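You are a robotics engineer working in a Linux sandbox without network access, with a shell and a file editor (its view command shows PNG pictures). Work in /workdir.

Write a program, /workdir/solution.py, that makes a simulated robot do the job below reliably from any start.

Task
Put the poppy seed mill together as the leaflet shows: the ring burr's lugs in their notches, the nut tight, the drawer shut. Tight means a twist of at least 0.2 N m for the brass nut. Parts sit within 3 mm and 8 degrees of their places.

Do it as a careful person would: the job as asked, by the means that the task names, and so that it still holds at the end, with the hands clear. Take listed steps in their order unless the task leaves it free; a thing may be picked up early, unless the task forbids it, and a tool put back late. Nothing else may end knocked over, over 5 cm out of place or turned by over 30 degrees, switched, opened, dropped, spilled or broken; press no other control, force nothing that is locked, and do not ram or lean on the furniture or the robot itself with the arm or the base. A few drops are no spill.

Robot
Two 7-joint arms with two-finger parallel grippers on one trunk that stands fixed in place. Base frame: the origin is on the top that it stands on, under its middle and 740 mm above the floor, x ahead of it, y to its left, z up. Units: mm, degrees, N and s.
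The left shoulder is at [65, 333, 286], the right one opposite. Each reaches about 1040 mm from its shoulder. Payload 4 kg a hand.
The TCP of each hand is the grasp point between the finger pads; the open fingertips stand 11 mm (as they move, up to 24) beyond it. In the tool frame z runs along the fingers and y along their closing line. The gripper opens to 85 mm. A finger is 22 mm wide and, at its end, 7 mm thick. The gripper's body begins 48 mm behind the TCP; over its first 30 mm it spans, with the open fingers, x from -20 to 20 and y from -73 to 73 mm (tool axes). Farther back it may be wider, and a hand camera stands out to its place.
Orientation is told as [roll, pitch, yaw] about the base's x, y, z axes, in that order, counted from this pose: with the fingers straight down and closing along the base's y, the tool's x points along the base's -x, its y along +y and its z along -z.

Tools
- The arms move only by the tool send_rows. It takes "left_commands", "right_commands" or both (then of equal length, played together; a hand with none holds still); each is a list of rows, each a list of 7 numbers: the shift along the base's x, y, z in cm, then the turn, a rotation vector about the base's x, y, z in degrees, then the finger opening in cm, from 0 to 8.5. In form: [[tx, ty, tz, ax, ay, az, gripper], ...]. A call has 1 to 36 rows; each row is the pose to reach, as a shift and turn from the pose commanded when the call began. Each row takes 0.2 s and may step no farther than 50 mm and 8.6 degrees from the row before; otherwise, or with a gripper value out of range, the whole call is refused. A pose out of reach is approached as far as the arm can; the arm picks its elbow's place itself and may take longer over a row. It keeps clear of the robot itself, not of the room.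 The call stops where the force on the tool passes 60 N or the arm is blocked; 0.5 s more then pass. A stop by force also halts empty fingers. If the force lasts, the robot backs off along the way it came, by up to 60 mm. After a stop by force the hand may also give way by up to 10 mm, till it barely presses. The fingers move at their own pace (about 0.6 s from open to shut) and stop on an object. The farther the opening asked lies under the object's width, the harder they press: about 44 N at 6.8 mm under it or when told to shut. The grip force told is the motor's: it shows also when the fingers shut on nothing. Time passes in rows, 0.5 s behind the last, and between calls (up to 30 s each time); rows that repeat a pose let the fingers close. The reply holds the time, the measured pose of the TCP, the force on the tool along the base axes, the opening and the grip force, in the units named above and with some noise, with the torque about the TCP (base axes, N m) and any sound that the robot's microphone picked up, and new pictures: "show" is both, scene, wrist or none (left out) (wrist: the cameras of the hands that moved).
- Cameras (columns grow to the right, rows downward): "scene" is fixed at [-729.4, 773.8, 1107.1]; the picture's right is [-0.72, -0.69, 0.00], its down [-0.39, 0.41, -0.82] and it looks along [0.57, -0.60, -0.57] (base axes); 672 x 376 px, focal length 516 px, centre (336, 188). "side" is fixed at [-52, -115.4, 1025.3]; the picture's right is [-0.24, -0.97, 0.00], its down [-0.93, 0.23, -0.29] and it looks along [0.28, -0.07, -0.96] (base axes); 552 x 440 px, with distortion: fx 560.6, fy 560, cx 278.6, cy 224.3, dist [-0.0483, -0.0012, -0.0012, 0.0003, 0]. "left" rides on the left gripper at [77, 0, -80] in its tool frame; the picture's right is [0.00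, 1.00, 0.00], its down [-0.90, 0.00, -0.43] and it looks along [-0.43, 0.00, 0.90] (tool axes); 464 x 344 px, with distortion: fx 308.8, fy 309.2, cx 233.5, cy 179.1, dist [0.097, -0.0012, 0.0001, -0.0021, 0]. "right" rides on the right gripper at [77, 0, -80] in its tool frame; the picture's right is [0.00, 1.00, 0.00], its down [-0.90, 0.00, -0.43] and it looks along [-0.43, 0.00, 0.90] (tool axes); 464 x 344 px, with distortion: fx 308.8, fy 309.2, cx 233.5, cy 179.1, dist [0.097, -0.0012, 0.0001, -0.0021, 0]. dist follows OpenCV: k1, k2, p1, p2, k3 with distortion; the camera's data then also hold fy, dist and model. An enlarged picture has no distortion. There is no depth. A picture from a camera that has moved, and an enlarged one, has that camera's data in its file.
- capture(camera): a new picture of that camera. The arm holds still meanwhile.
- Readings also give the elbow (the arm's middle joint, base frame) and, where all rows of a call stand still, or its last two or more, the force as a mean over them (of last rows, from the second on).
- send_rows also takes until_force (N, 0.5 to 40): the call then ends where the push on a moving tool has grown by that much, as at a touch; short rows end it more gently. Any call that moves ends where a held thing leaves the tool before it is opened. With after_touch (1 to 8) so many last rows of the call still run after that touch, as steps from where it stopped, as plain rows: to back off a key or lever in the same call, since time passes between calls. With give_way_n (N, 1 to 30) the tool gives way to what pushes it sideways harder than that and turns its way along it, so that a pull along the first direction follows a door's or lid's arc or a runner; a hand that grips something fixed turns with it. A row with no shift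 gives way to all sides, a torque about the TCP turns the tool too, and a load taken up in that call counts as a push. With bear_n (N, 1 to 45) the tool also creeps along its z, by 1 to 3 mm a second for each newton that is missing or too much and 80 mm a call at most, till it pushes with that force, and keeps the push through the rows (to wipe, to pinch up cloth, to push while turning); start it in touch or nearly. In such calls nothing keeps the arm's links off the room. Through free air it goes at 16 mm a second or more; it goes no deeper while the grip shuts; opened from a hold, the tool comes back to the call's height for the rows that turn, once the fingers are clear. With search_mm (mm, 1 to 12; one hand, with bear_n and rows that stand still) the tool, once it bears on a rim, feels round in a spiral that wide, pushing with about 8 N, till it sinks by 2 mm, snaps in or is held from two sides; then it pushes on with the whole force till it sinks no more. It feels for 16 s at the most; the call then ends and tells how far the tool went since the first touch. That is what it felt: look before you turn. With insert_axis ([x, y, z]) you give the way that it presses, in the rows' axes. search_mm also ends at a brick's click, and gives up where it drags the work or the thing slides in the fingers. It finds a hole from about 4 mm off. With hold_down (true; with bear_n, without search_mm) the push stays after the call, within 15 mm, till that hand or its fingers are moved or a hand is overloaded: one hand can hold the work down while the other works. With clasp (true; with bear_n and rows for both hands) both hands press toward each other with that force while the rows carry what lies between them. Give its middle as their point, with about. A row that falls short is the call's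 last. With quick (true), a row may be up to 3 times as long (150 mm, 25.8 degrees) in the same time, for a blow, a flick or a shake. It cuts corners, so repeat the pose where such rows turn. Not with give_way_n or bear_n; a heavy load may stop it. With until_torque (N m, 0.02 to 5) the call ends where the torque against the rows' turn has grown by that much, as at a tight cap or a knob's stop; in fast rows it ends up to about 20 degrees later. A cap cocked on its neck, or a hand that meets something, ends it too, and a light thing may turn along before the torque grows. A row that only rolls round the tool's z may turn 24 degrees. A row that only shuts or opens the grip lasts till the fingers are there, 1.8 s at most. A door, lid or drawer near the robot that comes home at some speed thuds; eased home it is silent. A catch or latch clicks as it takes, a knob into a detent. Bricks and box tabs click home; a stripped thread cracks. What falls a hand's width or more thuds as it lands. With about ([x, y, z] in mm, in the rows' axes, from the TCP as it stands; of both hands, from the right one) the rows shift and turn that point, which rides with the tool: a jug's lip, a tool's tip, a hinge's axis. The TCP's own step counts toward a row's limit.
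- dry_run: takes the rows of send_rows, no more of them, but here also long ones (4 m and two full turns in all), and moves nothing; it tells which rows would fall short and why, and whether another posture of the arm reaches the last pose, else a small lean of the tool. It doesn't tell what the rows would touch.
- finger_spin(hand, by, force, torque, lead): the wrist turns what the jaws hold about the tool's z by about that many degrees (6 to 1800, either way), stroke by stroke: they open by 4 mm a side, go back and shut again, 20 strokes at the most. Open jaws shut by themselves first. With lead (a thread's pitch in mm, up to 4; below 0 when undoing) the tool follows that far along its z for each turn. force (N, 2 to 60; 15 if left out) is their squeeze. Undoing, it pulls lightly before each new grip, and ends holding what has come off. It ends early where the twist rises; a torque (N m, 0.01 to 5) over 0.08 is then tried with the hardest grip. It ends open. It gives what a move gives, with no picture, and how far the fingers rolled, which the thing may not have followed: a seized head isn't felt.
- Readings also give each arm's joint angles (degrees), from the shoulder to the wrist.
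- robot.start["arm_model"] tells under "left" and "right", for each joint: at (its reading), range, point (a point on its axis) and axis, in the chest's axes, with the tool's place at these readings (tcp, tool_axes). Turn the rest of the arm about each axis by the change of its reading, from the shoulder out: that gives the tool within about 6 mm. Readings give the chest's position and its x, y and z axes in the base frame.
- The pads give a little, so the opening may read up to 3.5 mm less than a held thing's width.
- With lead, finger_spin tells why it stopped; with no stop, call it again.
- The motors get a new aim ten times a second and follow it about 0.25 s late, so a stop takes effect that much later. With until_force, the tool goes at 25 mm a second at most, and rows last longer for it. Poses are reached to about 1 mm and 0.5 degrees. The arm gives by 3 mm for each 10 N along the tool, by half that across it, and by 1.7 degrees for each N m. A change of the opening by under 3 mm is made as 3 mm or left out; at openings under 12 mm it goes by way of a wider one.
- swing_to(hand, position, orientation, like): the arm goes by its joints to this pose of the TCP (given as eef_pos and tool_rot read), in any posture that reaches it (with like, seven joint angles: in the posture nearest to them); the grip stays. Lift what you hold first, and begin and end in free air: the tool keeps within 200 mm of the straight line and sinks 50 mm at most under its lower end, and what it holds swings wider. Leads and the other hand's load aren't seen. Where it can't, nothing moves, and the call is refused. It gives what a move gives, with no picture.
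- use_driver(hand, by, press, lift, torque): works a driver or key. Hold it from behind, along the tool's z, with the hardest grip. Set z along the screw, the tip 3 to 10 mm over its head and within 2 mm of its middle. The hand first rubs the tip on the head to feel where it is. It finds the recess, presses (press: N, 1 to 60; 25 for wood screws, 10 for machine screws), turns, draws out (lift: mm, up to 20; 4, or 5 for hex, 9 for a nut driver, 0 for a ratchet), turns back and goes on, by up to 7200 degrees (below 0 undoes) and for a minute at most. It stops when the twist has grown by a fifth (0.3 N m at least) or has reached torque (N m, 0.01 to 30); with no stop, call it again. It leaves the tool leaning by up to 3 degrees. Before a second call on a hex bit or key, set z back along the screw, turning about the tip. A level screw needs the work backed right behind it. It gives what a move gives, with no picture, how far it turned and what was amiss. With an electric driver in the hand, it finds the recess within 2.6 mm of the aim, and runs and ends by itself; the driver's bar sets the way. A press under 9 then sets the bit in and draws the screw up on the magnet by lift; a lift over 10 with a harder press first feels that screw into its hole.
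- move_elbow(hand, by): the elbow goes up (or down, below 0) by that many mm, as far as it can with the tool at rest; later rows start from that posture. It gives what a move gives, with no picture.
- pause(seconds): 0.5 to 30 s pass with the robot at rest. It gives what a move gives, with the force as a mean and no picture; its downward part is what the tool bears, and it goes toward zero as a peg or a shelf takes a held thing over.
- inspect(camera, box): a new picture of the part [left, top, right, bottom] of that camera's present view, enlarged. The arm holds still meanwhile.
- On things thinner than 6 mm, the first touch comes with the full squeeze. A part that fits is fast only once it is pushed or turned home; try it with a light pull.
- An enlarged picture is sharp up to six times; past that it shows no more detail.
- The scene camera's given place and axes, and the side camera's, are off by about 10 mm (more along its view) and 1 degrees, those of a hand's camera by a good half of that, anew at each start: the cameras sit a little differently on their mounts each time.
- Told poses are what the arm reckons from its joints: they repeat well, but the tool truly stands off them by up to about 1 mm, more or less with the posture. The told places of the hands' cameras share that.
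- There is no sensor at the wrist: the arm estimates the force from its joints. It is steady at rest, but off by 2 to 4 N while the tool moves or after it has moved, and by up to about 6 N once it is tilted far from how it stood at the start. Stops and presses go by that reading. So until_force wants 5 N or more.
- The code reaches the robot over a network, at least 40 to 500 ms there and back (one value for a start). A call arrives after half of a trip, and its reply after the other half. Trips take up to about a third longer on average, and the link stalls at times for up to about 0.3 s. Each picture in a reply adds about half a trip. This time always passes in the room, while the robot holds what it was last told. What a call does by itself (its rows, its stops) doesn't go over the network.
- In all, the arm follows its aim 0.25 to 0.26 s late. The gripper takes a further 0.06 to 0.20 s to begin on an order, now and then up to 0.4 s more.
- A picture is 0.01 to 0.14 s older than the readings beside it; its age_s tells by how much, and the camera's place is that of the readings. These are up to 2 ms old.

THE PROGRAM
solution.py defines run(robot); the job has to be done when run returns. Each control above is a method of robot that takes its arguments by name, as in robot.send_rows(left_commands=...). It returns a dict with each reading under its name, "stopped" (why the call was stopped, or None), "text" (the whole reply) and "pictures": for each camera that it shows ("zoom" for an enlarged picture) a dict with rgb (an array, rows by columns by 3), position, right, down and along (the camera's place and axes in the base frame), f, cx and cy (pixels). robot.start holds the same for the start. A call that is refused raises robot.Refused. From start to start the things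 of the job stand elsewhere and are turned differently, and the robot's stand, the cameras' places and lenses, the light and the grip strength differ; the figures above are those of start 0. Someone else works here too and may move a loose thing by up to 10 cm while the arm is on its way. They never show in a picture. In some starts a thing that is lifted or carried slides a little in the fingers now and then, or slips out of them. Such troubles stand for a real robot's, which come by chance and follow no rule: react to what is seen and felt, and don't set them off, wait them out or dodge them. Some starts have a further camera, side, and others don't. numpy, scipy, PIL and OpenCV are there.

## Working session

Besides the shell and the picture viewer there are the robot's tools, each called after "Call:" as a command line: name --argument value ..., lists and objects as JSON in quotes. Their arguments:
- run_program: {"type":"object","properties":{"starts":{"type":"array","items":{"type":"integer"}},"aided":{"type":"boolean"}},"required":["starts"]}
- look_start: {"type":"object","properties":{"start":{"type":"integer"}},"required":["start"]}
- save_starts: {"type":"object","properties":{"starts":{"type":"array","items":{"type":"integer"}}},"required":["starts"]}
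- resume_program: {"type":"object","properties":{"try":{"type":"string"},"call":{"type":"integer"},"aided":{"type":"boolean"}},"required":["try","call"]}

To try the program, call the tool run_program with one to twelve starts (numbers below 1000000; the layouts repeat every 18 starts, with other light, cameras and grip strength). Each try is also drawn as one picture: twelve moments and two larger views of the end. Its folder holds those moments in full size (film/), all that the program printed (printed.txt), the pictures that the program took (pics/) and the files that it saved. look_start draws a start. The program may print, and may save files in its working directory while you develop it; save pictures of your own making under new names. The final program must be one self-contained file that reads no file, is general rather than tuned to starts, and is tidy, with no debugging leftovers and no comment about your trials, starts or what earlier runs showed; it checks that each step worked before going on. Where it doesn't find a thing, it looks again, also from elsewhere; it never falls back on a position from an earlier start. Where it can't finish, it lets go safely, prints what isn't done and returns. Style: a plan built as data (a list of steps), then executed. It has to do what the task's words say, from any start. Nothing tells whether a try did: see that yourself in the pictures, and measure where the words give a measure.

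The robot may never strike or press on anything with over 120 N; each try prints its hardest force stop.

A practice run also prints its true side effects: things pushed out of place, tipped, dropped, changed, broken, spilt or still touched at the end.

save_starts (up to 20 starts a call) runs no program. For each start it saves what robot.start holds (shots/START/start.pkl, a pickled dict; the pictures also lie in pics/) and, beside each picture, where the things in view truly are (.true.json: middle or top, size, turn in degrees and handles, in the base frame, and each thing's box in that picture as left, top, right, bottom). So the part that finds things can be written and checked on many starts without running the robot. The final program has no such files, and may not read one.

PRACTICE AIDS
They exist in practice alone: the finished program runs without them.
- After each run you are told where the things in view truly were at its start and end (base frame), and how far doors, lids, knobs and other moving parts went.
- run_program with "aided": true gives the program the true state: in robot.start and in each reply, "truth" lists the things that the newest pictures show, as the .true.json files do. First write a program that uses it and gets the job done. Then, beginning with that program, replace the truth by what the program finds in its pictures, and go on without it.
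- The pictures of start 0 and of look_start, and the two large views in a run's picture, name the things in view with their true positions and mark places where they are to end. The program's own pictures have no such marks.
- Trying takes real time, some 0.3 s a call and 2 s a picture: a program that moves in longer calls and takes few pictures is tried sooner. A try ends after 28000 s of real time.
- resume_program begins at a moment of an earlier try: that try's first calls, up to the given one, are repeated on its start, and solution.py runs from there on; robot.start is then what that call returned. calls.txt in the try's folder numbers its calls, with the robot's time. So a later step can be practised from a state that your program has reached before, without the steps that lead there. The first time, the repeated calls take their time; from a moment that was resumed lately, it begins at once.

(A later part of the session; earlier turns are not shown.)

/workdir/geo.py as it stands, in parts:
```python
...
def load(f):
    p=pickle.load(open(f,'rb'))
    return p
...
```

```bash
cd /workdir && ls && cat build.sh && cat src/a_geometry.py src/b_shapes.py
```

```text
base0.py
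base1.py
build.sh
core.py
fitdev.py
geo.py
kin.py
mont.py
pics
runs
shots
solution.py
src
start0
v
#!/bin/bash
# usage: build.sh [devtail.py]   -> core.py (for offline import) and solution.py
cd /workdir; cat src/*.py > core.py; cp core.py solution.py; for f in "$@"; do cat $f >> solution.py; done
"""Put the poppy seed mill together as its leaflet shows.

The hand cameras survey the table and are calibrated on the bare mill. PLAN (at the end of the
file) lists the leaflet's steps. For each part a planner picks an arm and a grasp that are clear of
everything, the part is measured on the table and again in the fingers, it is fitted with guarded
moves, and its seat is checked in a picture. Units are mm, degrees and N; poses are 4 x 4 matrices.
"""
from dataclasses import dataclass, field
from functools import cached_property

import cv2
import numpy as np
from scipy.spatial.transform import Rotation


class Setback(Exception):
    """A step did not work out; it may be tried again."""


# ---------------------------------------------------------------------------------- geometry

UP = np.array([0.0, 0.0, 1.0])


def frame(position=(0, 0, 0), rotation=np.eye(3)):
    pose = np.eye(4)
    pose[:3, :3], pose[:3, 3] = rotation, position
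    return pose


def shift(x=0.0, y=0.0, z=0.0):
    return frame((x, y, z))


def turn(axis, degrees):
    return frame(rotation=Rotation.from_euler(axis, degrees, degrees=True).as_matrix())


def nudge(vector):
    """The pose given by a shift and a rotation vector."""
    return frame(vector[:3], Rotation.from_rotvec(vector[3:], degrees=True).as_matrix())


def moved(pose, offset):
    """The pose, or poses, shifted along the base axes."""
    result = np.array(pose)
    result[..., :3, 3] += offset
    return result


def carry(pose, points):
    """Points (..., n, 3) taken from the frame of a pose (..., 4, 4) to its parent frame."""
    return points @ np.swapaxes(pose[..., :3, :3], -1, -2) + pose[..., None, :3, 3]


def invert(pose):
    return np.linalg.inv(pose)


def heading(pose):
    return np.degrees(np.arctan2(pose[1, 0] - pose[0, 1], pose[0, 0] + pose[1, 1]))


def lean(pose):
    return np.degrees(np.arccos(np.clip(pose[2, 2], -1, 1)))


def unit(vectors):
    return vectors / np.maximum(np.linalg.norm(vectors, axis=-1, keepdims=True), 1e-9)


FINGERS_DOWN = turn("y", 180)


class Solid:
    """A convex solid bounded by planes, or a convex (r, z) outline swept about an upright axis."""

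    def __init__(self, normals, offsets, axis_x=None):
        self.normals, self.offsets, self.axis_x = np.array(normals), np.array(offsets), axis_x

    def distance(self, points):
        if self.axis_x is not None:
            radius = np.hypot(points[..., 0] - self.axis_x, points[..., 1])
            points = np.stack([radius, points[..., 2]], -1)
        gaps = points @ self.normals.T - self.offsets
        return np.linalg.norm(np.maximum(gaps, 0), axis=-1) + np.minimum(gaps.max(-1), 0)


def box(x, y, z):
    low, high = np.sort([x, y, z], axis=1).T
    return Solid(np.vstack([np.eye(3), -np.eye(3)]), np.r_[high, -low])


def lathe(outline, axis_x=0.0):
    """The outline's (r, z) corners run anticlockwise."""
    corners = np.array(outline, float)
    normals = unit((np.roll(corners, -1, 0) - corners)[:, ::-1] * [1, -1])
    return Solid(normals, (normals * corners).sum(1), axis_x)


def tube(inner, outer, bottom, top, axis_x=0.0):
    return lathe([(inner, bottom), (outer, bottom), (outer, top), (inner, top)], axis_x)


def rod(radius, bottom, top, axis_x=0.0):
    return tube(-radius, radius, bottom, top, axis_x)


def distance_to(bodies, points):
    """Signed distance from points to the nearest of the bodies, each a (pose, solids) pair."""
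    nearest = np.full(points.shape[:-1], np.inf)
    for pose, solids in bodies:
        local = (points - pose[:3, 3]) @ pose[:3, :3]
        for solid in solids:
            nearest = np.minimum(nearest, solid.distance(local))
    return nearest


def circle(radius, z, count=40, x=0.0, y=0.0):
    """Edge samples: rows of a point and its tangent."""
    angle = (np.arange(count) + 0.5) * 2 * np.pi / count
    cos, sin, zero = np.cos(angle), np.sin(angle), np.zeros(count)
    return np.c_[x + radius * cos, y + radius * sin, zero + z, -sin, cos, zero]


def lines(corners, count=8, closed=False):
    """Edge samples along a chain of corners, keeping off the corners themselves."""
    corners = np.array(corners, float)
    ends = np.roll(corners, -1, 0) if closed else corners[1:]
    share = np.linspace(0.15, 0.85, count)[:, None]
    return np.vstack([np.c_[a + share * (b - a), np.tile(unit(b - a), (count, 1))]
                      for a, b in zip(corners, ends)])


def rectangle(x, y, z, count=8):
    return lines([(x[0], y[0], z), (x[1], y[0], z), (x[1], y[1], z), (x[0], y[1], z)], count, True)


def mirrored(edges, axis):
    """The edge samples together with their mirror image in x (0) or y (1)."""
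    flip = np.ones(6)
    flip[[axis, axis + 3]] = -1
    return np.vstack([edges, edges * flip])


# ------------------------------------------------------------------------ the mill and its parts

@dataclass(eq=False)
class Shape:
    """A thing in its own frame: z up from its underside."""
    name: str
    size: float                     # radius about `middle` that takes in all of it
    middle: tuple
    solids: list
    face: np.ndarray                # edge samples of one level face, by which it is searched for
    edges: np.ndarray               # its other edge samples
    colours: list                   # (colour, edge samples on a patch that shows it)
    flanks: list = field(default_factory=list)   # cylinders (radius, bottom, top, axis x)
    period: float = 0.0             # the turn about z that leaves it alike; 0 if it is round
    face_period: float = 0.0        # the same for its face alone

    def outline(self, eye):
        """All edge samples, with the flanks as they show from the eye."""
        samples = [self.face, self.edges]
        for radius, bottom, top, x in self.flanks:
            reach = max(np.hypot(eye[0] - x, eye[1]), 1e-6)
            if reach > 0.15 * abs(eye[2] - top) + radius:
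                for side in (-1, 1):
                    angle = np.arctan2(eye[1], eye[0] - x) + side * np.arccos(radius / reach)
                    foot = (x + radius * np.cos(angle), radius * np.sin(angle))
                    samples.append(lines([(*foot, bottom), (*foot, top)], 6))
        return np.vstack(samples)


def notched(edges):
    return edges[np.abs(edges[:, 0]) > 6]


def polygon(apothem, z, sides):
    angle = (np.arange(sides) + 0.5) * 2 * np.pi / sides
    radius = apothem / np.cos(np.pi / sides)
    return lines(np.c_[radius * np.cos(angle), radius * np.sin(angle), np.full(sides, z)], 3, True)


# The mill's x runs from its drawer opening to its back; the notches and bolts lie along its y.
DECK, HOUSING_TOP, SHOULDER, HEX_TOP, SHAFT_TIP = 58.0, 79.5, 126.0, 137.0, 151.3
SILL, OPENING_X = 8.0, -47.5

MILL = Shape(
    "mill", 100, (0, 0, 70),
    solids=[box((-52, 52), (-52, 52), (0, DECK)), box((-12, 12), (-80, 80), (0, 3)),
            tube(28.5, 37, DECK, HOUSING_TOP), rod(6, DECK, SHOULDER), rod(4.6, SHOULDER, HEX_TOP),
            rod(3, HEX_TOP, SHAFT_TIP)],
    face=notched(np.vstack([circle(37, HOUSING_TOP, 56), circle(28.4, HOUSING_TOP, 48)])),
    edges=np.vstack(
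        [rectangle((-51.7, 51.7), (-51.7, 51.7), DECK - 0.3, 10), circle(5.9, SHOULDER - 0.3, 16),
         circle(2, SHAFT_TIP, 8), circle(37, DECK),
         mirrored(lines([(-11.8, 54, 3), (-11.8, 79.8, 3), (11.8, 79.8, 3), (11.8, 54, 3)], 6), 1),
         mirrored(mirrored(lines([(4.25, 29, HOUSING_TOP), (4.25, 37, HOUSING_TOP)], 3), 0), 1)]
        + [circle(3.5, DECK + 0.3, 10, 16 * np.cos(a), 16 * np.sin(a))
           for a in np.radians(np.arange(0, 360, 60))]),
    colours=[("green", notched(circle(32.7, HOUSING_TOP))),
             ("wood", rectangle((-45, 45), (-45, 45), DECK))],
    flanks=[(5.9, 90, SHOULDER, 0), (2.9, HEX_TOP + 1, SHAFT_TIP - 1, 0)], period=180)

WASHER = Shape(
    "thrust washer", 13, (0, 0, 4), solids=[tube(6.4, 11.5, 0, 8)],
    face=np.vstack([circle(11.3, 7.9), circle(6.5, 7.9, 28)]), edges=circle(11.4, 0.2, 24),
    colours=[("white", circle(9, 8)), ("table", circle(17, 0))])

CONE = Shape(
    "cone burr", 24, (0, 0, 13),
    solids=[tube(6.4, 19.4, 0, 6), lathe([(6.4, 6), (19.4, 6), (11, 26), (6.4, 26)])],
    face=np.vstack([circle(10.7, 26), circle(6.7, 26, 32)]), edges=circle(19, 1, 24),
    colours=[("steel", circle(8.7, 26)), ("dim", circle(15.5, 16)), ("dark", circle(4, 26, 12))])

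RING = Shape(
    "ring burr", 37, (0, 0, 17),
    solids=[tube(21.4, 27.9, 0, 34), box((27, 34.8), (-3.1, 3.1), (14, 20.5)),
            box((-34.8, -27), (-3.1, 3.1), (14, 20.5))],
    face=np.vstack([circle(27.3, 34, 48), circle(21.3, 34, 48)]),
    edges=np.vstack([circle(27.9, 0.5, 24), mirrored(np.vstack([
        lines([(28.5, -3.1, 20.3), (34.8, -3.1, 20.3), (34.8, 3.1, 20.3), (28.5, 3.1, 20.3)], 5),
        lines([(34.8, -3.1, 20.3), (34.8, -3.1, 14), (34.8, 3.1, 14), (34.8, 3.1, 20.3)], 3)]), 0)]),
    colours=[("steel", circle(24.3, 34))], flanks=[(27.9, 1, 33, 0)], period=180)

FUNNEL = Shape(
    "brass funnel", 52, (0, 0, 20),
    solids=[tube(29, 33, 0, 12), tube(21.6, 33, 9.5, 11.5),
            lathe([(29.3, 11.5), (32.5, 11.5), (47, 40), (44.3, 40)])],
    face=np.vstack([circle(46.9, 40, 56), circle(44.2, 40, 56)]),
    edges=np.vstack([circle(29.3, 11.5), circle(21.6, 11.3), circle(33, 0.3)]),
    colours=[("brass", circle(38, 28.5)), ("brass", circle(45.6, 40))])

CRANK_ARM = 75.0
CRANK = Shape(
    "crank", 53, (37, 0, 18),
    solids=[tube(4.2, 11, 0, 12), box((10, CRANK_ARM + 6), (-6, 6), (0, 9.5)),
            rod(11.3, 12, 40, CRANK_ARM)],
    face=np.vstack([circle(11, 12, 32)[2:-2], mirrored(lines([(9, 6, 9), (64, 6, 9)], 20), 1)]),
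    edges=np.vstack([polygon(4.1, 12, 6), circle(11, 0.3, 20)]),
    colours=[("green", lines([(10, 0, 9.5), (58, 0, 9.5)])), ("steel", circle(8, 12, 16)),
             ("wood", circle(4, 40.5, 8, CRANK_ARM))],
    flanks=[(11.3, 22, 33, CRANK_ARM)], period=360, face_period=360)

NUT = Shape(
    "brass nut", 16, (0, 0, 7), solids=[tube(3.2, 12.9, 0, 14)],
    face=np.vstack([circle(12.3, 14), circle(3.6, 14, 24)]), edges=circle(12.9, 0.8, 24),
    colours=[("brass", circle(9.5, 14)), ("brass", circle(6, 14, 16))])

# The drawer's x runs from the back of its front plate to its rear wall; its knob is at -x.
DRAWER_LENGTH, DRAWER_HALF, KNOB_END, KNOB_Z, KNOB_RADIUS = 87.0, 29.3, -29.0, 18.5, 8.5
DRAWER = Shape(
    "seed drawer", 70, (29, 0, 18),
    solids=[box((-8, 0), (-36, 36), (0, 37)), box((0, 87), (-29.3, 29.3), (0, 3)),
            box((0, 87), (25.7, 29.3), (0, 31.6)), box((0, 87), (-29.3, -25.7), (0, 31.6)),
            box((84, 87), (-29.3, 29.3), (0, 31.6)), box((-29, -8), (-8, 8), (10.5, 26.5))],
    face=np.vstack([lines([(0, -29.2, 31.6), (87, -29.2, 31.6), (87, 29.2, 31.6), (0, 29.2, 31.6)], 14),
                    lines([(0, -25.7, 31.6), (84, -25.7, 31.6), (84, 25.7, 31.6), (0, 25.7, 31.6)], 12),
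                    lines([(-7.7, -40, 36.5), (-7.7, 40, 36.5)], 14),
                    lines([(0, -40, 36.5), (0, 40, 36.5)], 14)]),
    edges=mirrored(np.vstack([
        lines([(0, 29.2, 0.2), (87, 29.2, 0.2), (87, 29.2, 31.6)], 6),
        lines([(-7.7, 35.7, 0.2), (-7.7, 35.7, 36.5), (0, 35.7, 36.5), (0, 35.7, 0.2)], 4),
        lines([(-7.7, 0, 0.2), (-7.7, 35.7, 0.2)], 4), lines([(87, 0, 0.2), (87, 29.2, 0.2)], 4)]), 1),
    colours=[("wood", rectangle((-4, 85.5), (-27.5, 27.5), 32)),
             ("brass", circle(2.5, 27.2, 8, -24.5))], period=360, face_period=360)
```

```bash
cd /workdir && cat src/c_vision.py && cat kin.py && cat base1.py && cat /tmp/t1.py
```

```text
# ------------------------------------------------------------------------------------ vision

def sample(image, pixels):
    """Bilinear samples of an image at pixels (..., 2)."""
    flat = pixels.reshape(len(pixels), -1, 2).astype(np.float32)
    values = cv2.remap(image, flat, None, cv2.INTER_LINEAR, borderMode=cv2.BORDER_REPLICATE)
    return values.reshape(*pixels.shape[:-1], -1)


def edge_field(tones):
    """Edge directions as doubled angles, of length 1 on a clear edge and near 0 in the grain."""
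    dx, dy = cv2.Scharr(tones, -1, 1, 0) / 32, cv2.Scharr(tones, -1, 0, 1) / 32
    xx, yy, xy = (dx * dx).sum(2), (dy * dy).sum(2), (dx * dy).sum(2)
    energy = xx + yy
    grain = 5 * np.median(energy[energy > 0]) + 2e-5 if energy.any() else 1.0
    return np.dstack([xx - yy, 2 * xy]) / (energy + grain)[..., None]


def doubled(normals):
    return np.stack([normals[..., 0] ** 2 - normals[..., 1] ** 2,
                     2 * normals[..., 0] * normals[..., 1]], -1)


@dataclass
class Camera:
    """A hand camera: where it is told to sit on the tool, and how far it truly sits off that."""
    on_tool: np.ndarray
    error: np.ndarray = field(default_factory=lambda: np.zeros(6))
    calibrated: bool = False


def picture_pose(picture):
    axes = np.array([picture["right"], picture["down"], picture["along"]]).T
    return frame(picture["position"], Rotation.from_matrix(axes).as_matrix())


def stitched(tiles):
    """One picture made of overlapping enlargements from one place, evened out in exposure."""
    focal = tiles[0]["f"]
    spans = [(np.array([[0, 0], t["rgb"].shape[1::-1]]) - [t["cx"], t["cy"]]) * focal / t["f"]
             for t in tiles]
    low, high = np.min(spans, (0, 1)), np.max(spans, (0, 1))
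    size = tuple(np.floor(high - low).astype(int))
    whole, filled = np.zeros((*size[::-1], 3), np.float32), np.zeros(size[::-1], bool)
    for tile, span in zip(tiles, spans):
        scale = focal / tile["f"]
        warp = np.c_[scale * np.eye(2), span[0] - low + (scale - 1) / 2]
        piece = cv2.warpAffine(tile["rgb"].astype(np.float32), warp, size,
                               borderMode=cv2.BORDER_REPLICATE)
        covers = cv2.warpAffine(np.ones(tile["rgb"].shape[:2], np.float32), warp, size) > 0.99
        shared = covers & filled
        if shared.any():
            piece *= np.median((whole[shared] + 1) / (piece[shared] + 1), axis=0)
        whole[~filled] = piece[~filled]
        filled |= covers
    return {**tiles[0], "rgb": whole, "f": focal, "cx": -low[0], "cy": -low[1]}


class View:
    """An undistorted picture from a hand camera; `fingers` are the bodies that block it."""

    def __init__(self, picture, camera, fingers=()):
        self.rgb = np.asarray(picture["rgb"], np.float32)
        self.focal, self.centre = picture["f"], np.array([picture["cx"], picture["cy"]]) - 0.5
        self.told, self.camera, self.fingers = picture_pose(picture), camera, list(fingers)

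    @property
    def pose(self):
        return self.told @ nudge(self.camera.error)

    @cached_property
    def logs(self):
        return np.log(cv2.GaussianBlur(self.rgb, (0, 0), 0.8) + 12)

    @cached_property
    def tones(self):
        """Brightness and three channels of colour, all free of the exposure."""
        light = self.logs.mean(2, keepdims=True)
        return np.dstack([light, 1.5 * (self.logs - light)])

    @cached_property
    def hues(self):
        """Redness, yellowness and brightness, with the colour cast of the greys taken out."""
        hues = np.dstack([-np.diff(self.logs, axis=2), self.tones[..., 0]])
        pale = hues[::4, ::4].reshape(-1, 3)
        pale = pale[(np.abs(pale[:, :2]).max(1) < 0.16) & (pale[:, 2] >= np.median(pale[:, 2]))]
        if len(pale) > 200:
            hues[..., :2] -= np.median(pale[:, :2], axis=0)
        return hues

    @cached_property
    def field(self):
        return edge_field(self.tones)

    def project(self, points, pose=None):
        pose = self.pose if pose is None else pose
        local = (points - pose[:3, 3]) @ pose[:3, :3]
        return local[..., :2] / np.maximum(local[..., 2:], 1) * self.focal + self.centre

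    def scale(self, point):
        """Pixels per mm at a point."""
        return self.focal / np.linalg.norm(point - self.pose[:3, 3])

    def frames(self, pixels):
        return ((pixels > 2) & (pixels < np.array(self.rgb.shape[1::-1]) - 3)).all(-1)

    def sees(self, points, bodies=()):
        """Which points lie in the picture, hidden neither by the bodies nor by the fingers."""
        rays = self.pose[:3, 3] - points
        near = points[:, None] + unit(rays)[:, None] * np.geomspace(0.8, 110, 50)[:, None]
        far = self.pose[:3, 3] - unit(rays)[:, None] * np.arange(70, 150, 4.0)[:, None]
        beyond = np.arange(70, 150, 4.0) > np.linalg.norm(rays, axis=1)[:, None]
        return (self.frames(self.project(points)) & (distance_to(bodies, near).min(1) > -0.5)
                & ((distance_to(self.fingers, far) > 1.0) | beyond).all(1))

    def from_above(self, image, z, corner, size, step):
        """The image laid on the level z; pixel (i, j) lies at x, y = corner + step * (i, j)."""
        pose = self.pose
        lens = np.array([[self.focal, 0, self.centre[0]], [0, self.focal, self.centre[1]], [0, 0, 1]])
        plane = np.c_[[step, 0, 0], [0, step, 0], np.r_[corner, z] - pose[:3, 3]]
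        warp = lens @ pose[:3, :3].T @ plane
        flags = cv2.INTER_LINEAR | cv2.WARP_INVERSE_MAP
        covered = cv2.warpPerspective(np.ones(image.shape[:2], np.uint8), warp, size,
                                      flags=cv2.WARP_INVERSE_MAP)
        return cv2.warpPerspective(image, warp, size, flags=flags, borderMode=cv2.BORDER_REPLICATE), covered

    def footprint(self, z):
        """The lowest and highest x, y that the picture shows on the level z."""
        pose, (height, width) = self.pose, self.rgb.shape[:2]
        corners = (np.array([[0, 0], [width, 0], [0, height], [width, height]]) - self.centre) / self.focal
        rays = unit(np.c_[corners, np.ones(4)] @ pose[:3, :3].T)
        points = pose[:2, 3] + rays[:, :2] * (pose[2, 3] - z) / np.maximum(-rays[:, 2:], 0.35)
        return points.min(0), points.max(0)


def visible_edges(view, shape, pose, others=()):
    edges = shape.outline(carry(invert(pose), view.pose[None, :3, 3])[0])
    return edges[view.sees(carry(pose, edges[:, :3]), [(pose, shape.solids), *others])]


def edges_in_picture(view, edges, pose):
    """Pixels and unit normals of edge samples, for one pose or for many."""
    pixels = view.project(carry(pose, edges[:, :3]))
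    along = view.project(carry(pose, edges[:, :3] + 0.1 * edges[:, 3:])) - pixels
    return pixels, unit(along[..., ::-1] * [1, -1])


def agreement(view, edges, poses, slack=0.3):
    """How well the picture shows the edges at each pose: 1 for all of them, 0 by chance."""
    if len(edges) < 12:
        return np.zeros(len(poses))
    pixels, normals = edges_in_picture(view, edges, poses)
    reach = max(0.5, slack * view.scale(poses[0, :3, 3]))
    found = [(sample(view.field, pixels + side * reach * normals) * doubled(normals)).sum(-1)
             for side in (-1, 0, 1)]
    return np.max(found, 0).mean(1)


def match_edges(view, edges, pose, reach):
    """Look for each edge sample within reach (mm); gives the samples, pixels and normals found."""
    pixels, normals = edges_in_picture(view, edges, pose)
    span = max(2, round(reach * view.scale(pose[:3, 3])))
    across = np.arange(-span - 1, span + 1.1, 0.5)
    strip = (pixels[:, None, None] + normals[:, None, None] * across[:, None, None]
             + (normals[:, ::-1] * [1, -1])[:, None, None] * np.arange(-2, 3)[:, None])
    profile = sample(view.tones, strip).mean(2)
    slope = np.linalg.norm(profile[:, 2:] - profile[:, :-2], axis=2)
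    before, peak, after, across = slope[:, :-2], slope[:, 1:-1], slope[:, 2:], across[2:-2]
    merit = ((peak > before) & (peak >= after)) * np.sqrt(peak) * np.exp(-0.8 * (across / span) ** 2)
    rows, best = np.arange(len(edges)), merit.argmax(1)
    before, peak, after = before[rows, best], peak[rows, best], after[rows, best]
    offset = across[best] + 0.25 * np.clip((before - after) / np.minimum(before - 2 * peak + after, -1e-6), -2, 2)
    good = (peak > 0.02) & (merit[rows, best] > 0)
    return edges[good, :3], (pixels + offset[:, None] * normals)[good], normals[good]


def misfit(view, matches, pose, eye=None):
    """Distances in mm from the matched samples to their edges in the picture."""
    points, pixels, normals = matches
    return ((view.project(carry(pose, points), eye) - pixels) * normals).sum(1) / view.scale(pose[:3, 3])


def solve(residuals, start, spread, tolerance):
    """Robust least squares; each unknown is expected within its spread of zero (0 fixes it)."""
    values, spread = np.array(start, float), np.asarray(spread, float)
    free = np.flatnonzero(spread)
    prior = (0.5 / spread[free]) ** 2
    for _ in range(3):
        errors = residuals(values)
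        slopes = np.array([residuals(values + 1e-3 * step) - errors
                           for step in np.eye(len(values))[free]]) / 1e-3
        weighted = slopes / (1 + (errors / tolerance) ** 2)
        values[free] -= np.linalg.solve(weighted @ slopes.T + np.diag(prior),
                                        weighted @ errors + prior * values[free])
    return values


def refine(view, shape, pose, spread, reaches=(2.5, 1.5, 0.8, 0.5), about=None, others=(), start=None):
    """Fit a pose to the picture's edges by a nudge in the frame `about`; gives it and its score."""
    about = pose if about is None else about
    rest, values = invert(about) @ pose, np.zeros(6) if start is None else start

    def nudged(vector):
        return about @ nudge(vector) @ rest

    for index, reach in enumerate(reaches):
        if index % 2 == 0:
            edges = visible_edges(view, shape, nudged(values), others)
        if len(edges) < 12:
            return pose, 0.0
        matches = match_edges(view, edges, nudged(values), reach)
        values = solve(lambda v: misfit(view, matches, nudged(v)), values, spread, reach / 4)
    return nudged(values), agreement(view, edges, nudged(values)[None])[0]


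def has_colour(colour, red, yellow, light):
    """Test hues; light is the brightness relative to the table round about."""
    grey = (np.abs(red) < 0.13) & (yellow > -0.26) & (yellow < 0.15)
    return {"green": (red < -0.1) & (yellow > -0.08),
            "wood": (red > 0.09) & (yellow > 0.08) & (yellow < 2.2 * red + 0.1),
            "brass": (yellow > 0.22) & (red > -0.05) & (yellow > 1.5 * red),
            "steel": grey, "white": grey & (light > 0.03), "table": grey & (light > -0.33),
            "dim": grey & (light < -0.12), "dark": light < -0.45}[colour]


def colour_match(view, shape, pose, others=()):
    """The least share of a colour patch that shows its colour."""
    around = view.project(carry(pose, circle(shape.size + 9, 0, 32, *shape.middle[:2])[:, :3]))
    table = np.percentile(sample(view.hues, around)[:, 2], 60)
    shares = []
    for colour, patch in shape.colours:
        points = carry(pose, patch[:, :3])
        points = points[view.sees(points + 0.3 * UP, [(pose, shape.solids), *others])]
        if len(points) >= 3:
            red, yellow, light = sample(view.hues, view.project(points)).T
            shares.append(has_colour(colour, red, yellow, light - table).mean())
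    return min(shares, default=0.0)


def face_candidates(view, shape, count):
    """Upright poses on the table at which the shape's face best matches the picture."""
    level, step = np.median(shape.face[:, 2]), np.clip(shape.size / 40, 0.6, 1.2)
    low, high = view.footprint(level)
    half = int((np.abs(shape.face[:, :2] - shape.middle[:2]).max() * 1.45) / step) + 2
    size = tuple(((high - low) / step).astype(int) + 1)
    blur = max(0.3, 0.5 * step * view.scale(np.r_[(low + high) / 2, level]))
    tones, covered = view.from_above(cv2.GaussianBlur(view.tones, (0, 0), blur), level, low, size, step)
    directions = cv2.GaussianBlur(edge_field(tones * covered[..., None]), (0, 0), 0.8)
    directions *= cv2.erode(covered, np.ones((5, 5)))[..., None]
    directions = cv2.copyMakeBorder(directions, *[half] * 4, cv2.BORDER_CONSTANT)
    best, best_yaw = np.full(size[::-1], -1.0, np.float32), np.zeros(size[::-1])
    for yaw in np.arange(0, shape.face_period or 1, 4):
        rotation = turn("z", yaw)[:2, :2]
        spots = np.round((shape.face[:, :2] - shape.middle[:2]) @ rotation.T / step).astype(int) + half
        template = np.zeros((2 * half + 1, 2 * half + 1, 2), np.float32)
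        np.add.at(template, (spots[:, 1], spots[:, 0]), -doubled(shape.face[:, 3:5] @ rotation.T))
        score = cv2.matchTemplate(directions, template / len(spots), cv2.TM_CCORR)
        best_yaw[score > best] = yaw
        best = np.maximum(best, score)
    poses = []
    for _ in range(count):
        _, score, _, (i, j) = cv2.minMaxLoc(best)
        if score < 0.2:
            break
        cv2.circle(best, (i, j), int(0.5 * shape.size / step), -1, -1)
        poses.append(shift(*(low + step * np.array([i, j]))) @ turn("z", best_yaw[j, i])
                     @ shift(-shape.middle[0], -shape.middle[1]))
    return poses


def best_heading(view, shape, pose, others=()):
    """The pose turned so that the details off its face match best."""
    poses = np.array([pose @ turn("z", yaw) for yaw in np.arange(0, shape.period, 1.5)])
    pixels, normals = edges_in_picture(view, shape.edges, poses)
    found = (sample(view.field, pixels) * doubled(normals)).sum(-1)
    for first in range(0, len(poses), 6):
        some = poses[min(first + 3, len(poses) - 1)]
        found[first:first + 6] *= view.sees(carry(some, shape.edges[:, :3]), [(some, shape.solids), *others])
    return poses[found.sum(1).argmax()]


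def detect(view, shape, others=(), count=6):
    """Where the shape stands on the table: (pose, score), or None if the view does not show it."""
    spread = [20, 20, 0.1 if view.camera.calibrated else 5, 0, 0, 20 if shape.face_period else 0]
    found = []
    for pose in face_candidates(view, shape, count):
        if colour_match(view, shape, pose, others) < 0.3:
            continue
        pose, score = refine(view, shape, pose, spread, others=others)
        if shape.period and not shape.face_period:
            pose = best_heading(view, shape, pose, others)
            pose, score = refine(view, shape, pose, [*spread[:5], 10], (1.2, 0.8, 0.5), others=others)
        shown = view.sees(carry(pose, shape.face[:, :3]), others).mean()
        colour = colour_match(view, shape, pose, others)
        if score > 0.45 and colour > 0.55 and shown > 0.4:
            found.append((pose, score * colour * (0.5 + 0.5 * shown)))
    return max(found, key=lambda item: item[1], default=None)


def calibrate(sightings, mill):
    """Find a camera's mounting error and the mill's pose from (view, pose seen in it) pairs."""
    camera = sightings[0][0].camera
    values, spread = np.r_[camera.error, np.zeros(6)], [6, 6, 6, 0.7, 0.7, 0.7, 10, 10, 1, 0, 0, 5]

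    def residuals(vector):
        return np.concatenate([misfit(view, found, mill @ nudge(vector[6:]), view.told @ nudge(vector[:6]))
                               for (view, _), found in zip(sightings, matches)])

    for reach in (2.0, 1.5, 1.0, 0.6):
        matches = [match_edges(view, visible_edges(view, MILL, pose), pose, min(reach, 1.2))
                   for view, pose in sightings]
        values = solve(residuals, values, spread, 2 * reach if reach == 2 else reach / 4)
        camera.error = values[:6]
        sightings = [(view, mill @ nudge(values[6:])) for view, _ in sightings]
    return sightings[0][1], np.median(np.abs(residuals(values)))

import numpy as np, cv2, pickle, time
from scipy.spatial.transform import Rotation as Rot
DOWN=np.diag([-1.,1.,-1.])
def rpy2R(rpy): return Rot.from_euler('xyz',rpy,degrees=True).as_matrix()@DOWN
def R2rpy(R): return Rot.from_matrix(R@DOWN).as_euler('xyz',degrees=True)
def tool(yaw,tilt=0,roll=0): return rpy2R([roll,tilt,yaw])
class Chain:
    def __init__(s,start,hand):
        m=start['arm_model'][hand]; o=np.array(start['chest position'])
        s.q0=np.array(m['at']); s.lim=np.array(m['range']); s.axis=np.array(m['axis']); s.axis/=np.linalg.norm(s.axis,axis=1)[:,None]
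        s.point=np.array(m['point'])+o; s.tcp=np.array(m['tcp'])+o; s.R=np.array(m['tool_axes']).T
        s.K=[np.cross(np.eye(3),a) for a in s.axis]
    def fk(s,q):
        d=np.radians(np.atleast_2d(q)-s.q0); n=len(d)
        R=np.tile(np.eye(3),(n,1,1)); t=np.zeros((n,3)); P=[];A=[]
        for j in range(7):
            P.append(R@s.point[j]+t); A.append(R@s.axis[j])
            R=R@(np.eye(3)+np.sin(d[:,j,None,None])*s.K[j]+(1-np.cos(d[:,j,None,None]))*(s.K[j]@s.K[j]))
            t=P[-1]-R@s.point[j]
        return R@s.tcp+t,R@s.R,np.stack(P,1),np.stack(A,1)
    def ik(s,p,R,swivel=0.):
        p=np.atleast_2d(p); R=R.reshape(-1,3,3); n=len(p)
        w=p-310*R[:,:,2]-s.point[0]; az=np.degrees(np.arctan2(w[:,1],w[:,0])); sg=s.axis[0,2]
        q=np.tile([0,25.,swivel,90,0,65,0],(n,1)); q[:,0]=sg*az
        _,R1,_,_=s.fk(q); M=R1.transpose(0,2,1)@R
        q[:,6]=np.degrees(np.arctan2(M[:,1,0]-M[:,0,1],M[:,0,0]+M[:,1,1]))*np.sign(s.axis[6]@s.R[:,2])
        free=[0,1,3,4,5,6]
        for it in range(14):
            p1,R1,P,A=s.fk(q)
            e=np.hstack([(p-p1)/300,Rot.from_matrix(R@R1.transpose(0,2,1)).as_rotvec()])
            J=np.concatenate([np.cross(A,p1[:,None]-P)/300,A],2)[:,free]
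            dq=np.linalg.solve(J@J.transpose(0,2,1)+1e-3*np.eye(6),(J@e[:,:,None]))[:,:,0]
            q[:,free]+=np.degrees(dq*np.minimum(1,.5/np.abs(dq).max(1,keepdims=True).clip(1e-9)))
            q[:,3]=q[:,3].clip(5,170)
        q=(q+180)%360-180
        m=np.minimum(q-s.lim[:,0],s.lim[:,1]-q).min(1)
        return q,np.where(np.linalg.norm(e,axis=1)<3e-3,m,-99)
CAM=np.array([77,0,-80.]); AL=np.array([-.43,0,.903]); DN=np.array([-.903,0,-.43])
def proj(pic,P):
    d=np.array(P,float)-pic['position']; x,y,z=d@pic['right'],d@pic['down'],d@pic['along']
    return pic['cx']+pic['f']*x/z, pic['cy']+pic['f']*y/z, z
class A:
    def __init__(s,robot,h):
        s.r=robot; s.h=h; s.c=Chain(robot.start,h) if 'arm_model' in robot.start else Chain(pickle.load(open('/workdir/shots/7/start.pkl','rb')),h); s.g=robot.start[h+'_grip_width']; s.upd(robot.start)
    def upd(s,rep):
        s.rep=rep; s.p=np.array(rep[s.h+'_eef_pos']); s.R=rpy2R(rep[s.h+'_tool_rot']); s.q=np.array(rep[s.h+'_joint angles'])
        ex=[l for l in rep['text'].split('\n') if not l.split(':')[0].startswith((s.h+'_','left_','right_','chest','time')) and 'joints allow' not in l]
        if ex: print('   ',ex)
        return rep
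    def st(s,tag=''):
        r=s.rep;h=s.h
        print(tag,r['time_s'],r[h+'_eef_pos'],r[h+'_tool_rot'],'F',r[h+'_contact_force'],'T',r[h+'_wrist_torque'],'w',r[h+'_grip_width'],r[h+'_finger_force'],r['stopped'] or '')
    def swing(s,p,R):
        q,m=s.c.ik(p,R)
        if m[0]<2: print('unreachable',p,q); return None
        try: rep=s.upd(s.r.swing_to(hand=s.h,position=[float(x) for x in p],orientation=R2rpy(R).tolist(),like=q[0].tolist()))
        except s.r.Refused as e: print('refused',e); return None
        print('swing',np.round(s.p-p,1),np.round(s.q-q[0],1),rep['time_s'])
        return rep
    def move(s,p=None,R=None,g=None,step=40,ast=8,hold=0,**kw):
        p=s.p if p is None else np.array(p,float); R=s.R if R is None else R; s.g=s.g if g is None else g
        d=p-s.p; rv=Rot.from_matrix(R@s.R.T).as_rotvec(degrees=True)
        n=max(1,int(np.ceil(max(np.linalg.norm(d)/step,np.linalg.norm(rv)/ast))))
        rows=[[float(x) for x in [*(d*k/n/10),*(rv*k/n),min(8.5,s.g/10)]] for k in list(range(1,n+1))+[n]*hold]
        return s.upd(s.r.send_rows(**{s.h+'_commands':rows},**kw))
    def save(s,rep,name):
        for k,v in rep['pictures'].items():
            pickle.dump({**v,'p':s.p,'R':s.R},open(name+'.pkl','wb')); cv2.imwrite(f'{name}.png',v['rgb'][:,:,::-1])
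    def zoom(s,name,T,size):
        pic=dict(position=s.p+s.R@CAM,right=s.R[:,1],down=s.R@DN,along=s.R@AL,f=309,cx=233.5,cy=179)
        u,v,z=proj(pic,T); w=size*309/z/2
        s.save(s.r.inspect(camera=s.h,box=[max(0,u-w*4/3),max(0,v-w),min(464,u+w*4/3),min(344,v+w)]),name)
    def view(s,name,T,yaw,tilt,dist,size):
        R=tool(yaw,tilt); p=np.array(T)-dist*(R@AL)-R@CAM
        if s.swing(p,R) is None: return False
        s.upd(s.r.pause(seconds=.5)); s.zoom(name,T,size); return True
import sys,glob,json,pickle,time; sys.path.insert(0,'/workdir')
from core import *
np.set_printoptions(precision=1,suppress=True)
for s in (0,3,4,5,11,13):
    th={}
    for f in glob.glob(f'shots/{s}/pics/*.true.json'):
        for t in json.load(open(f))['things']: th[t['name']]=t
    for h in('right','left'):
        T=[pickle.load(open(f'runs/007_start{s}/{h}{k}.pkl','rb')) for k in range(4)]
        fing=[(frame(T[0]['p'],T[0]['R']),[box((-13,13),(q*42,q*60),(-60,11)) for q in(-1,1)])]
        v=View(stitched(T),Camera(None),fing); t0=time.time(); out=[]
        for sh in (MILL,WASHER,CONE,RING,FUNNEL,CRANK,NUT,DRAWER):
            r=detect(v,sh)
            if r is None: out.append(sh.name[-4:]+' -'); continue
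            c=carry(r[0],np.array([sh.middle]))[0]
            if sh is MILL: out.append(f'mill {c[:2]} {heading(r[0]):.0f} {r[1]:.2f}'); continue
            t=th[sh.name]; dy=(heading(r[0])-t['yaw']-(90 if sh is DRAWER else 0)+sh.period/2)%sh.period-sh.period/2 if sh.period else 0
            out.append(f"{sh.name[-4:]} {np.linalg.norm(c[:2]-t['centre'][:2]):.0f}"+(f'/{dy:.0f}' if sh.period else '')+f' {r[1]:.2f}')
        print(s,h[0],' | '.join(out),f'{time.time()-t0:.1f}s')
```

```bash
cd /workdir && cat shots/7/pics/000_scene.true.json | head -c 3000; echo; ls shots/7/pics; python3 -c "
import pickle
s=pickle.load(open('shots/7/start.pkl','rb'))
print(s.keys()); print(s['arm_model']['right']); print({k:v for k,v in s['pictures']['right'].items() if k!='rgb'})
"; ls runs; ls runs/005_start7 | head -80 | tr '\n' ' '
```

```text
{"time_s": 0.0, "things": [{"name": "thrust washer", "centre": [223.0, -205.0, 4.0], "size": [23.0, 23.0, 8.0], "yaw": -66.0, "tilt": 0, "foot_top_z": [0.0, 8.0], "box": [339, 236, 348, 246]}, {"name": "cone burr", "centre": [311.0, -215.0, 13.0], "size": [39.0, 39.0, 26.0], "yaw": -96.0, "tilt": 0, "foot_top_z": [0.0, 26.0], "box": [308, 213, 324, 229]}, {"name": "ring burr", "centre": [401.0, -306.0, 17.0], "size": [72.0, 58.0, 34.0], "yaw": -49.0, "tilt": 0, "foot_top_z": [0.0, 34.0], "box": [297, 167, 319, 192]}, {"name": "brass funnel", "centre": [392.0, 66.0, 20.0], "size": [96.0, 96.0, 40.0], "yaw": -69.0, "tilt": 0, "foot_top_z": [0.0, 40.0], "box": [188, 265, 232, 306]}, {"name": "crank", "centre": [227.0, -286.0, 21.0], "size": [96.0, 23.0, 41.0], "yaw": -109.0, "tilt": 0, "foot_top_z": [0.0, 41.0], "box": [343, 199, 376, 230]}, {"name": "seed drawer", "centre": [207.0, -33.0, 19.0], "size": [72.0, 116.0, 37.0], "yaw": 138.0, "tilt":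 0, "foot_top_z": [0.0, 37.0], "box": [280, 277, 336, 320]}, {"name": "brass nut", "centre": [142.0, -211.0, 7.0], "size": [27.0, 27.0, 14.0], "yaw": -143.0, "tilt": 0, "foot_top_z": [0.0, 14.0], "box": [368, 249, 380, 261]}, {"name": "leaflet", "centre": [625.0, -125.0, 133.0], "size": [420.0, 193.0, 265.0], "yaw": -91.0, "tilt": 0, "foot_top_z": [0.0, 265.0], "box": [104, 59, 279, 267]}, {"name": "sugar snowman", "centre": [410.0, 175.0, 24.0], "size": [25.0, 25.0, 48.0], "yaw": -90.0, "tilt": 0, "foot_top_z": [0.0, 48.0]}, {"name": "gingerbread tree", "centre": [502.0, 265.0, 50.0], "size": [50.0, 7.0, 80.0], "yaw": -90.0, "tilt": 0, "foot_top_z": [10.0, 90.0], "box": [88, 321, 96, 345]}]}
000_left.json
000_left.png
000_left.true.json
000_right.json
000_right.png
000_right.true.json
000_scene.json
000_scene.png
000_scene.true.json
000_side.json
000_side.png
000_side.true.json
dict_keys(['stopped', 'text', 'time_s', 'left_eef_pos', 'left_tool_rot', 'left_contact_force', 'left_wrist_torque', 'left_grip_width', 'left_finger_force', 'left_joint angles', 'left_elbow', 'right_eef_pos', 'right_tool_rot', 'right_contact_force', 'right_wrist_torque', 'right_grip_width', 'right_finger_force', 'right_joint angles', 'right_elbow', 'chest position', 'chest axes', 'pictures', 'arm_model'])
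{'at': [17.71, 10.64, 50.39, 89.46, -8.27, 83.87, -146.94], 'range': [[-175.0, 175.0], [-126.0, 126.0], [-175.0, 175.0], [2.0, 145.0], [-175.0, 175.0], [-117.0, 117.0], [-175.0, 175.0]], 'point': [[60.0, -330.0, -128.3], [61.6, -335.1, 0.0], [100.6, -329.4, 206.8], [141.0, -312.2, 412.7], [317.9, -420.0, 389.1], [406.2, -477.3, 377.6], [406.2, -476.9, 210.2]], 'axis': [[0.0, 0.0, 1.0], [-0.3042, 0.9526, 0.0], [-0.1759, -0.0562, -0.9828], [0.5273, 0.8377, -0.1423], [-0.8329, 0.5427, 0.1085], [0.546, 0.8378, 0.0006], [0.0011, -0.0014, 1.0]], 'slides': [False, False, False, False, False, False, False], 'tcp': [406.0, -476.7, 68.1], 'tool_axes': [[-1.0, 0.0005, 0.0011], [0.0005, 1.0, 0.0014], [-0.0011, 0.0014, -1.0]]}
{'position': array([ 329.4, -476.3,  433.3]), 'right': array([-6.e-04,  1.e+00,  8.e-04]), 'down': array([9.030e-01, 1.000e-04, 4.296e-01]), 'along': array([ 0.4296,  0.001 , -0.903 ]), 'f': 308.8, 'cx': 233.5, 'cy': 179.1, 'fy': 309.2, 'dist': array([ 0.097 , -0.0012,  0.0001, -0.0021,  0.    ]), 'model': 'radial', 'age_s': 0.03}
002_start6
003_start6
004_start6
005_start7
006_start7
007_start0
007_start11
007_start13
007_start3
007_start4
007_start5
calls.txt cone0.pkl cone0.png cone3.pkl cone3.png crank0.pkl crank0.png crank3.pkl crank3.png drawer0.pkl drawer0.png drawer1.pkl drawer1.png drawer2.pkl drawer2.png drawer3.pkl drawer3.png film film.png funnel0.pkl funnel0.png funnel1.pkl funnel1.png funnel2.pkl funnel2.png funnel3.pkl funnel3.png m0.pkl m0.png m1.pkl m1.png m2.pkl m2.png m3.pkl m3.png m4.pkl m4.png m5.pkl m5.png m6.pkl m6.png m7.pkl m7.png m8.pkl m8.png nut0.pkl nut0.png nut1.pkl nut1.png nut2.pkl nut2.png pics printed.txt ring0.pkl ring0.png ring1.pkl ring1.png ring2.pkl ring2.png ring3.pkl ring3.png s0.pkl s0.png s1.pkl s1.png s2.pkl s2.png s3.pkl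 s3.png s4.pkl s4.png s5.pkl s5.png s6.pkl s6.png s7.pkl s7.png s8.pkl s8.png solution.py 
```

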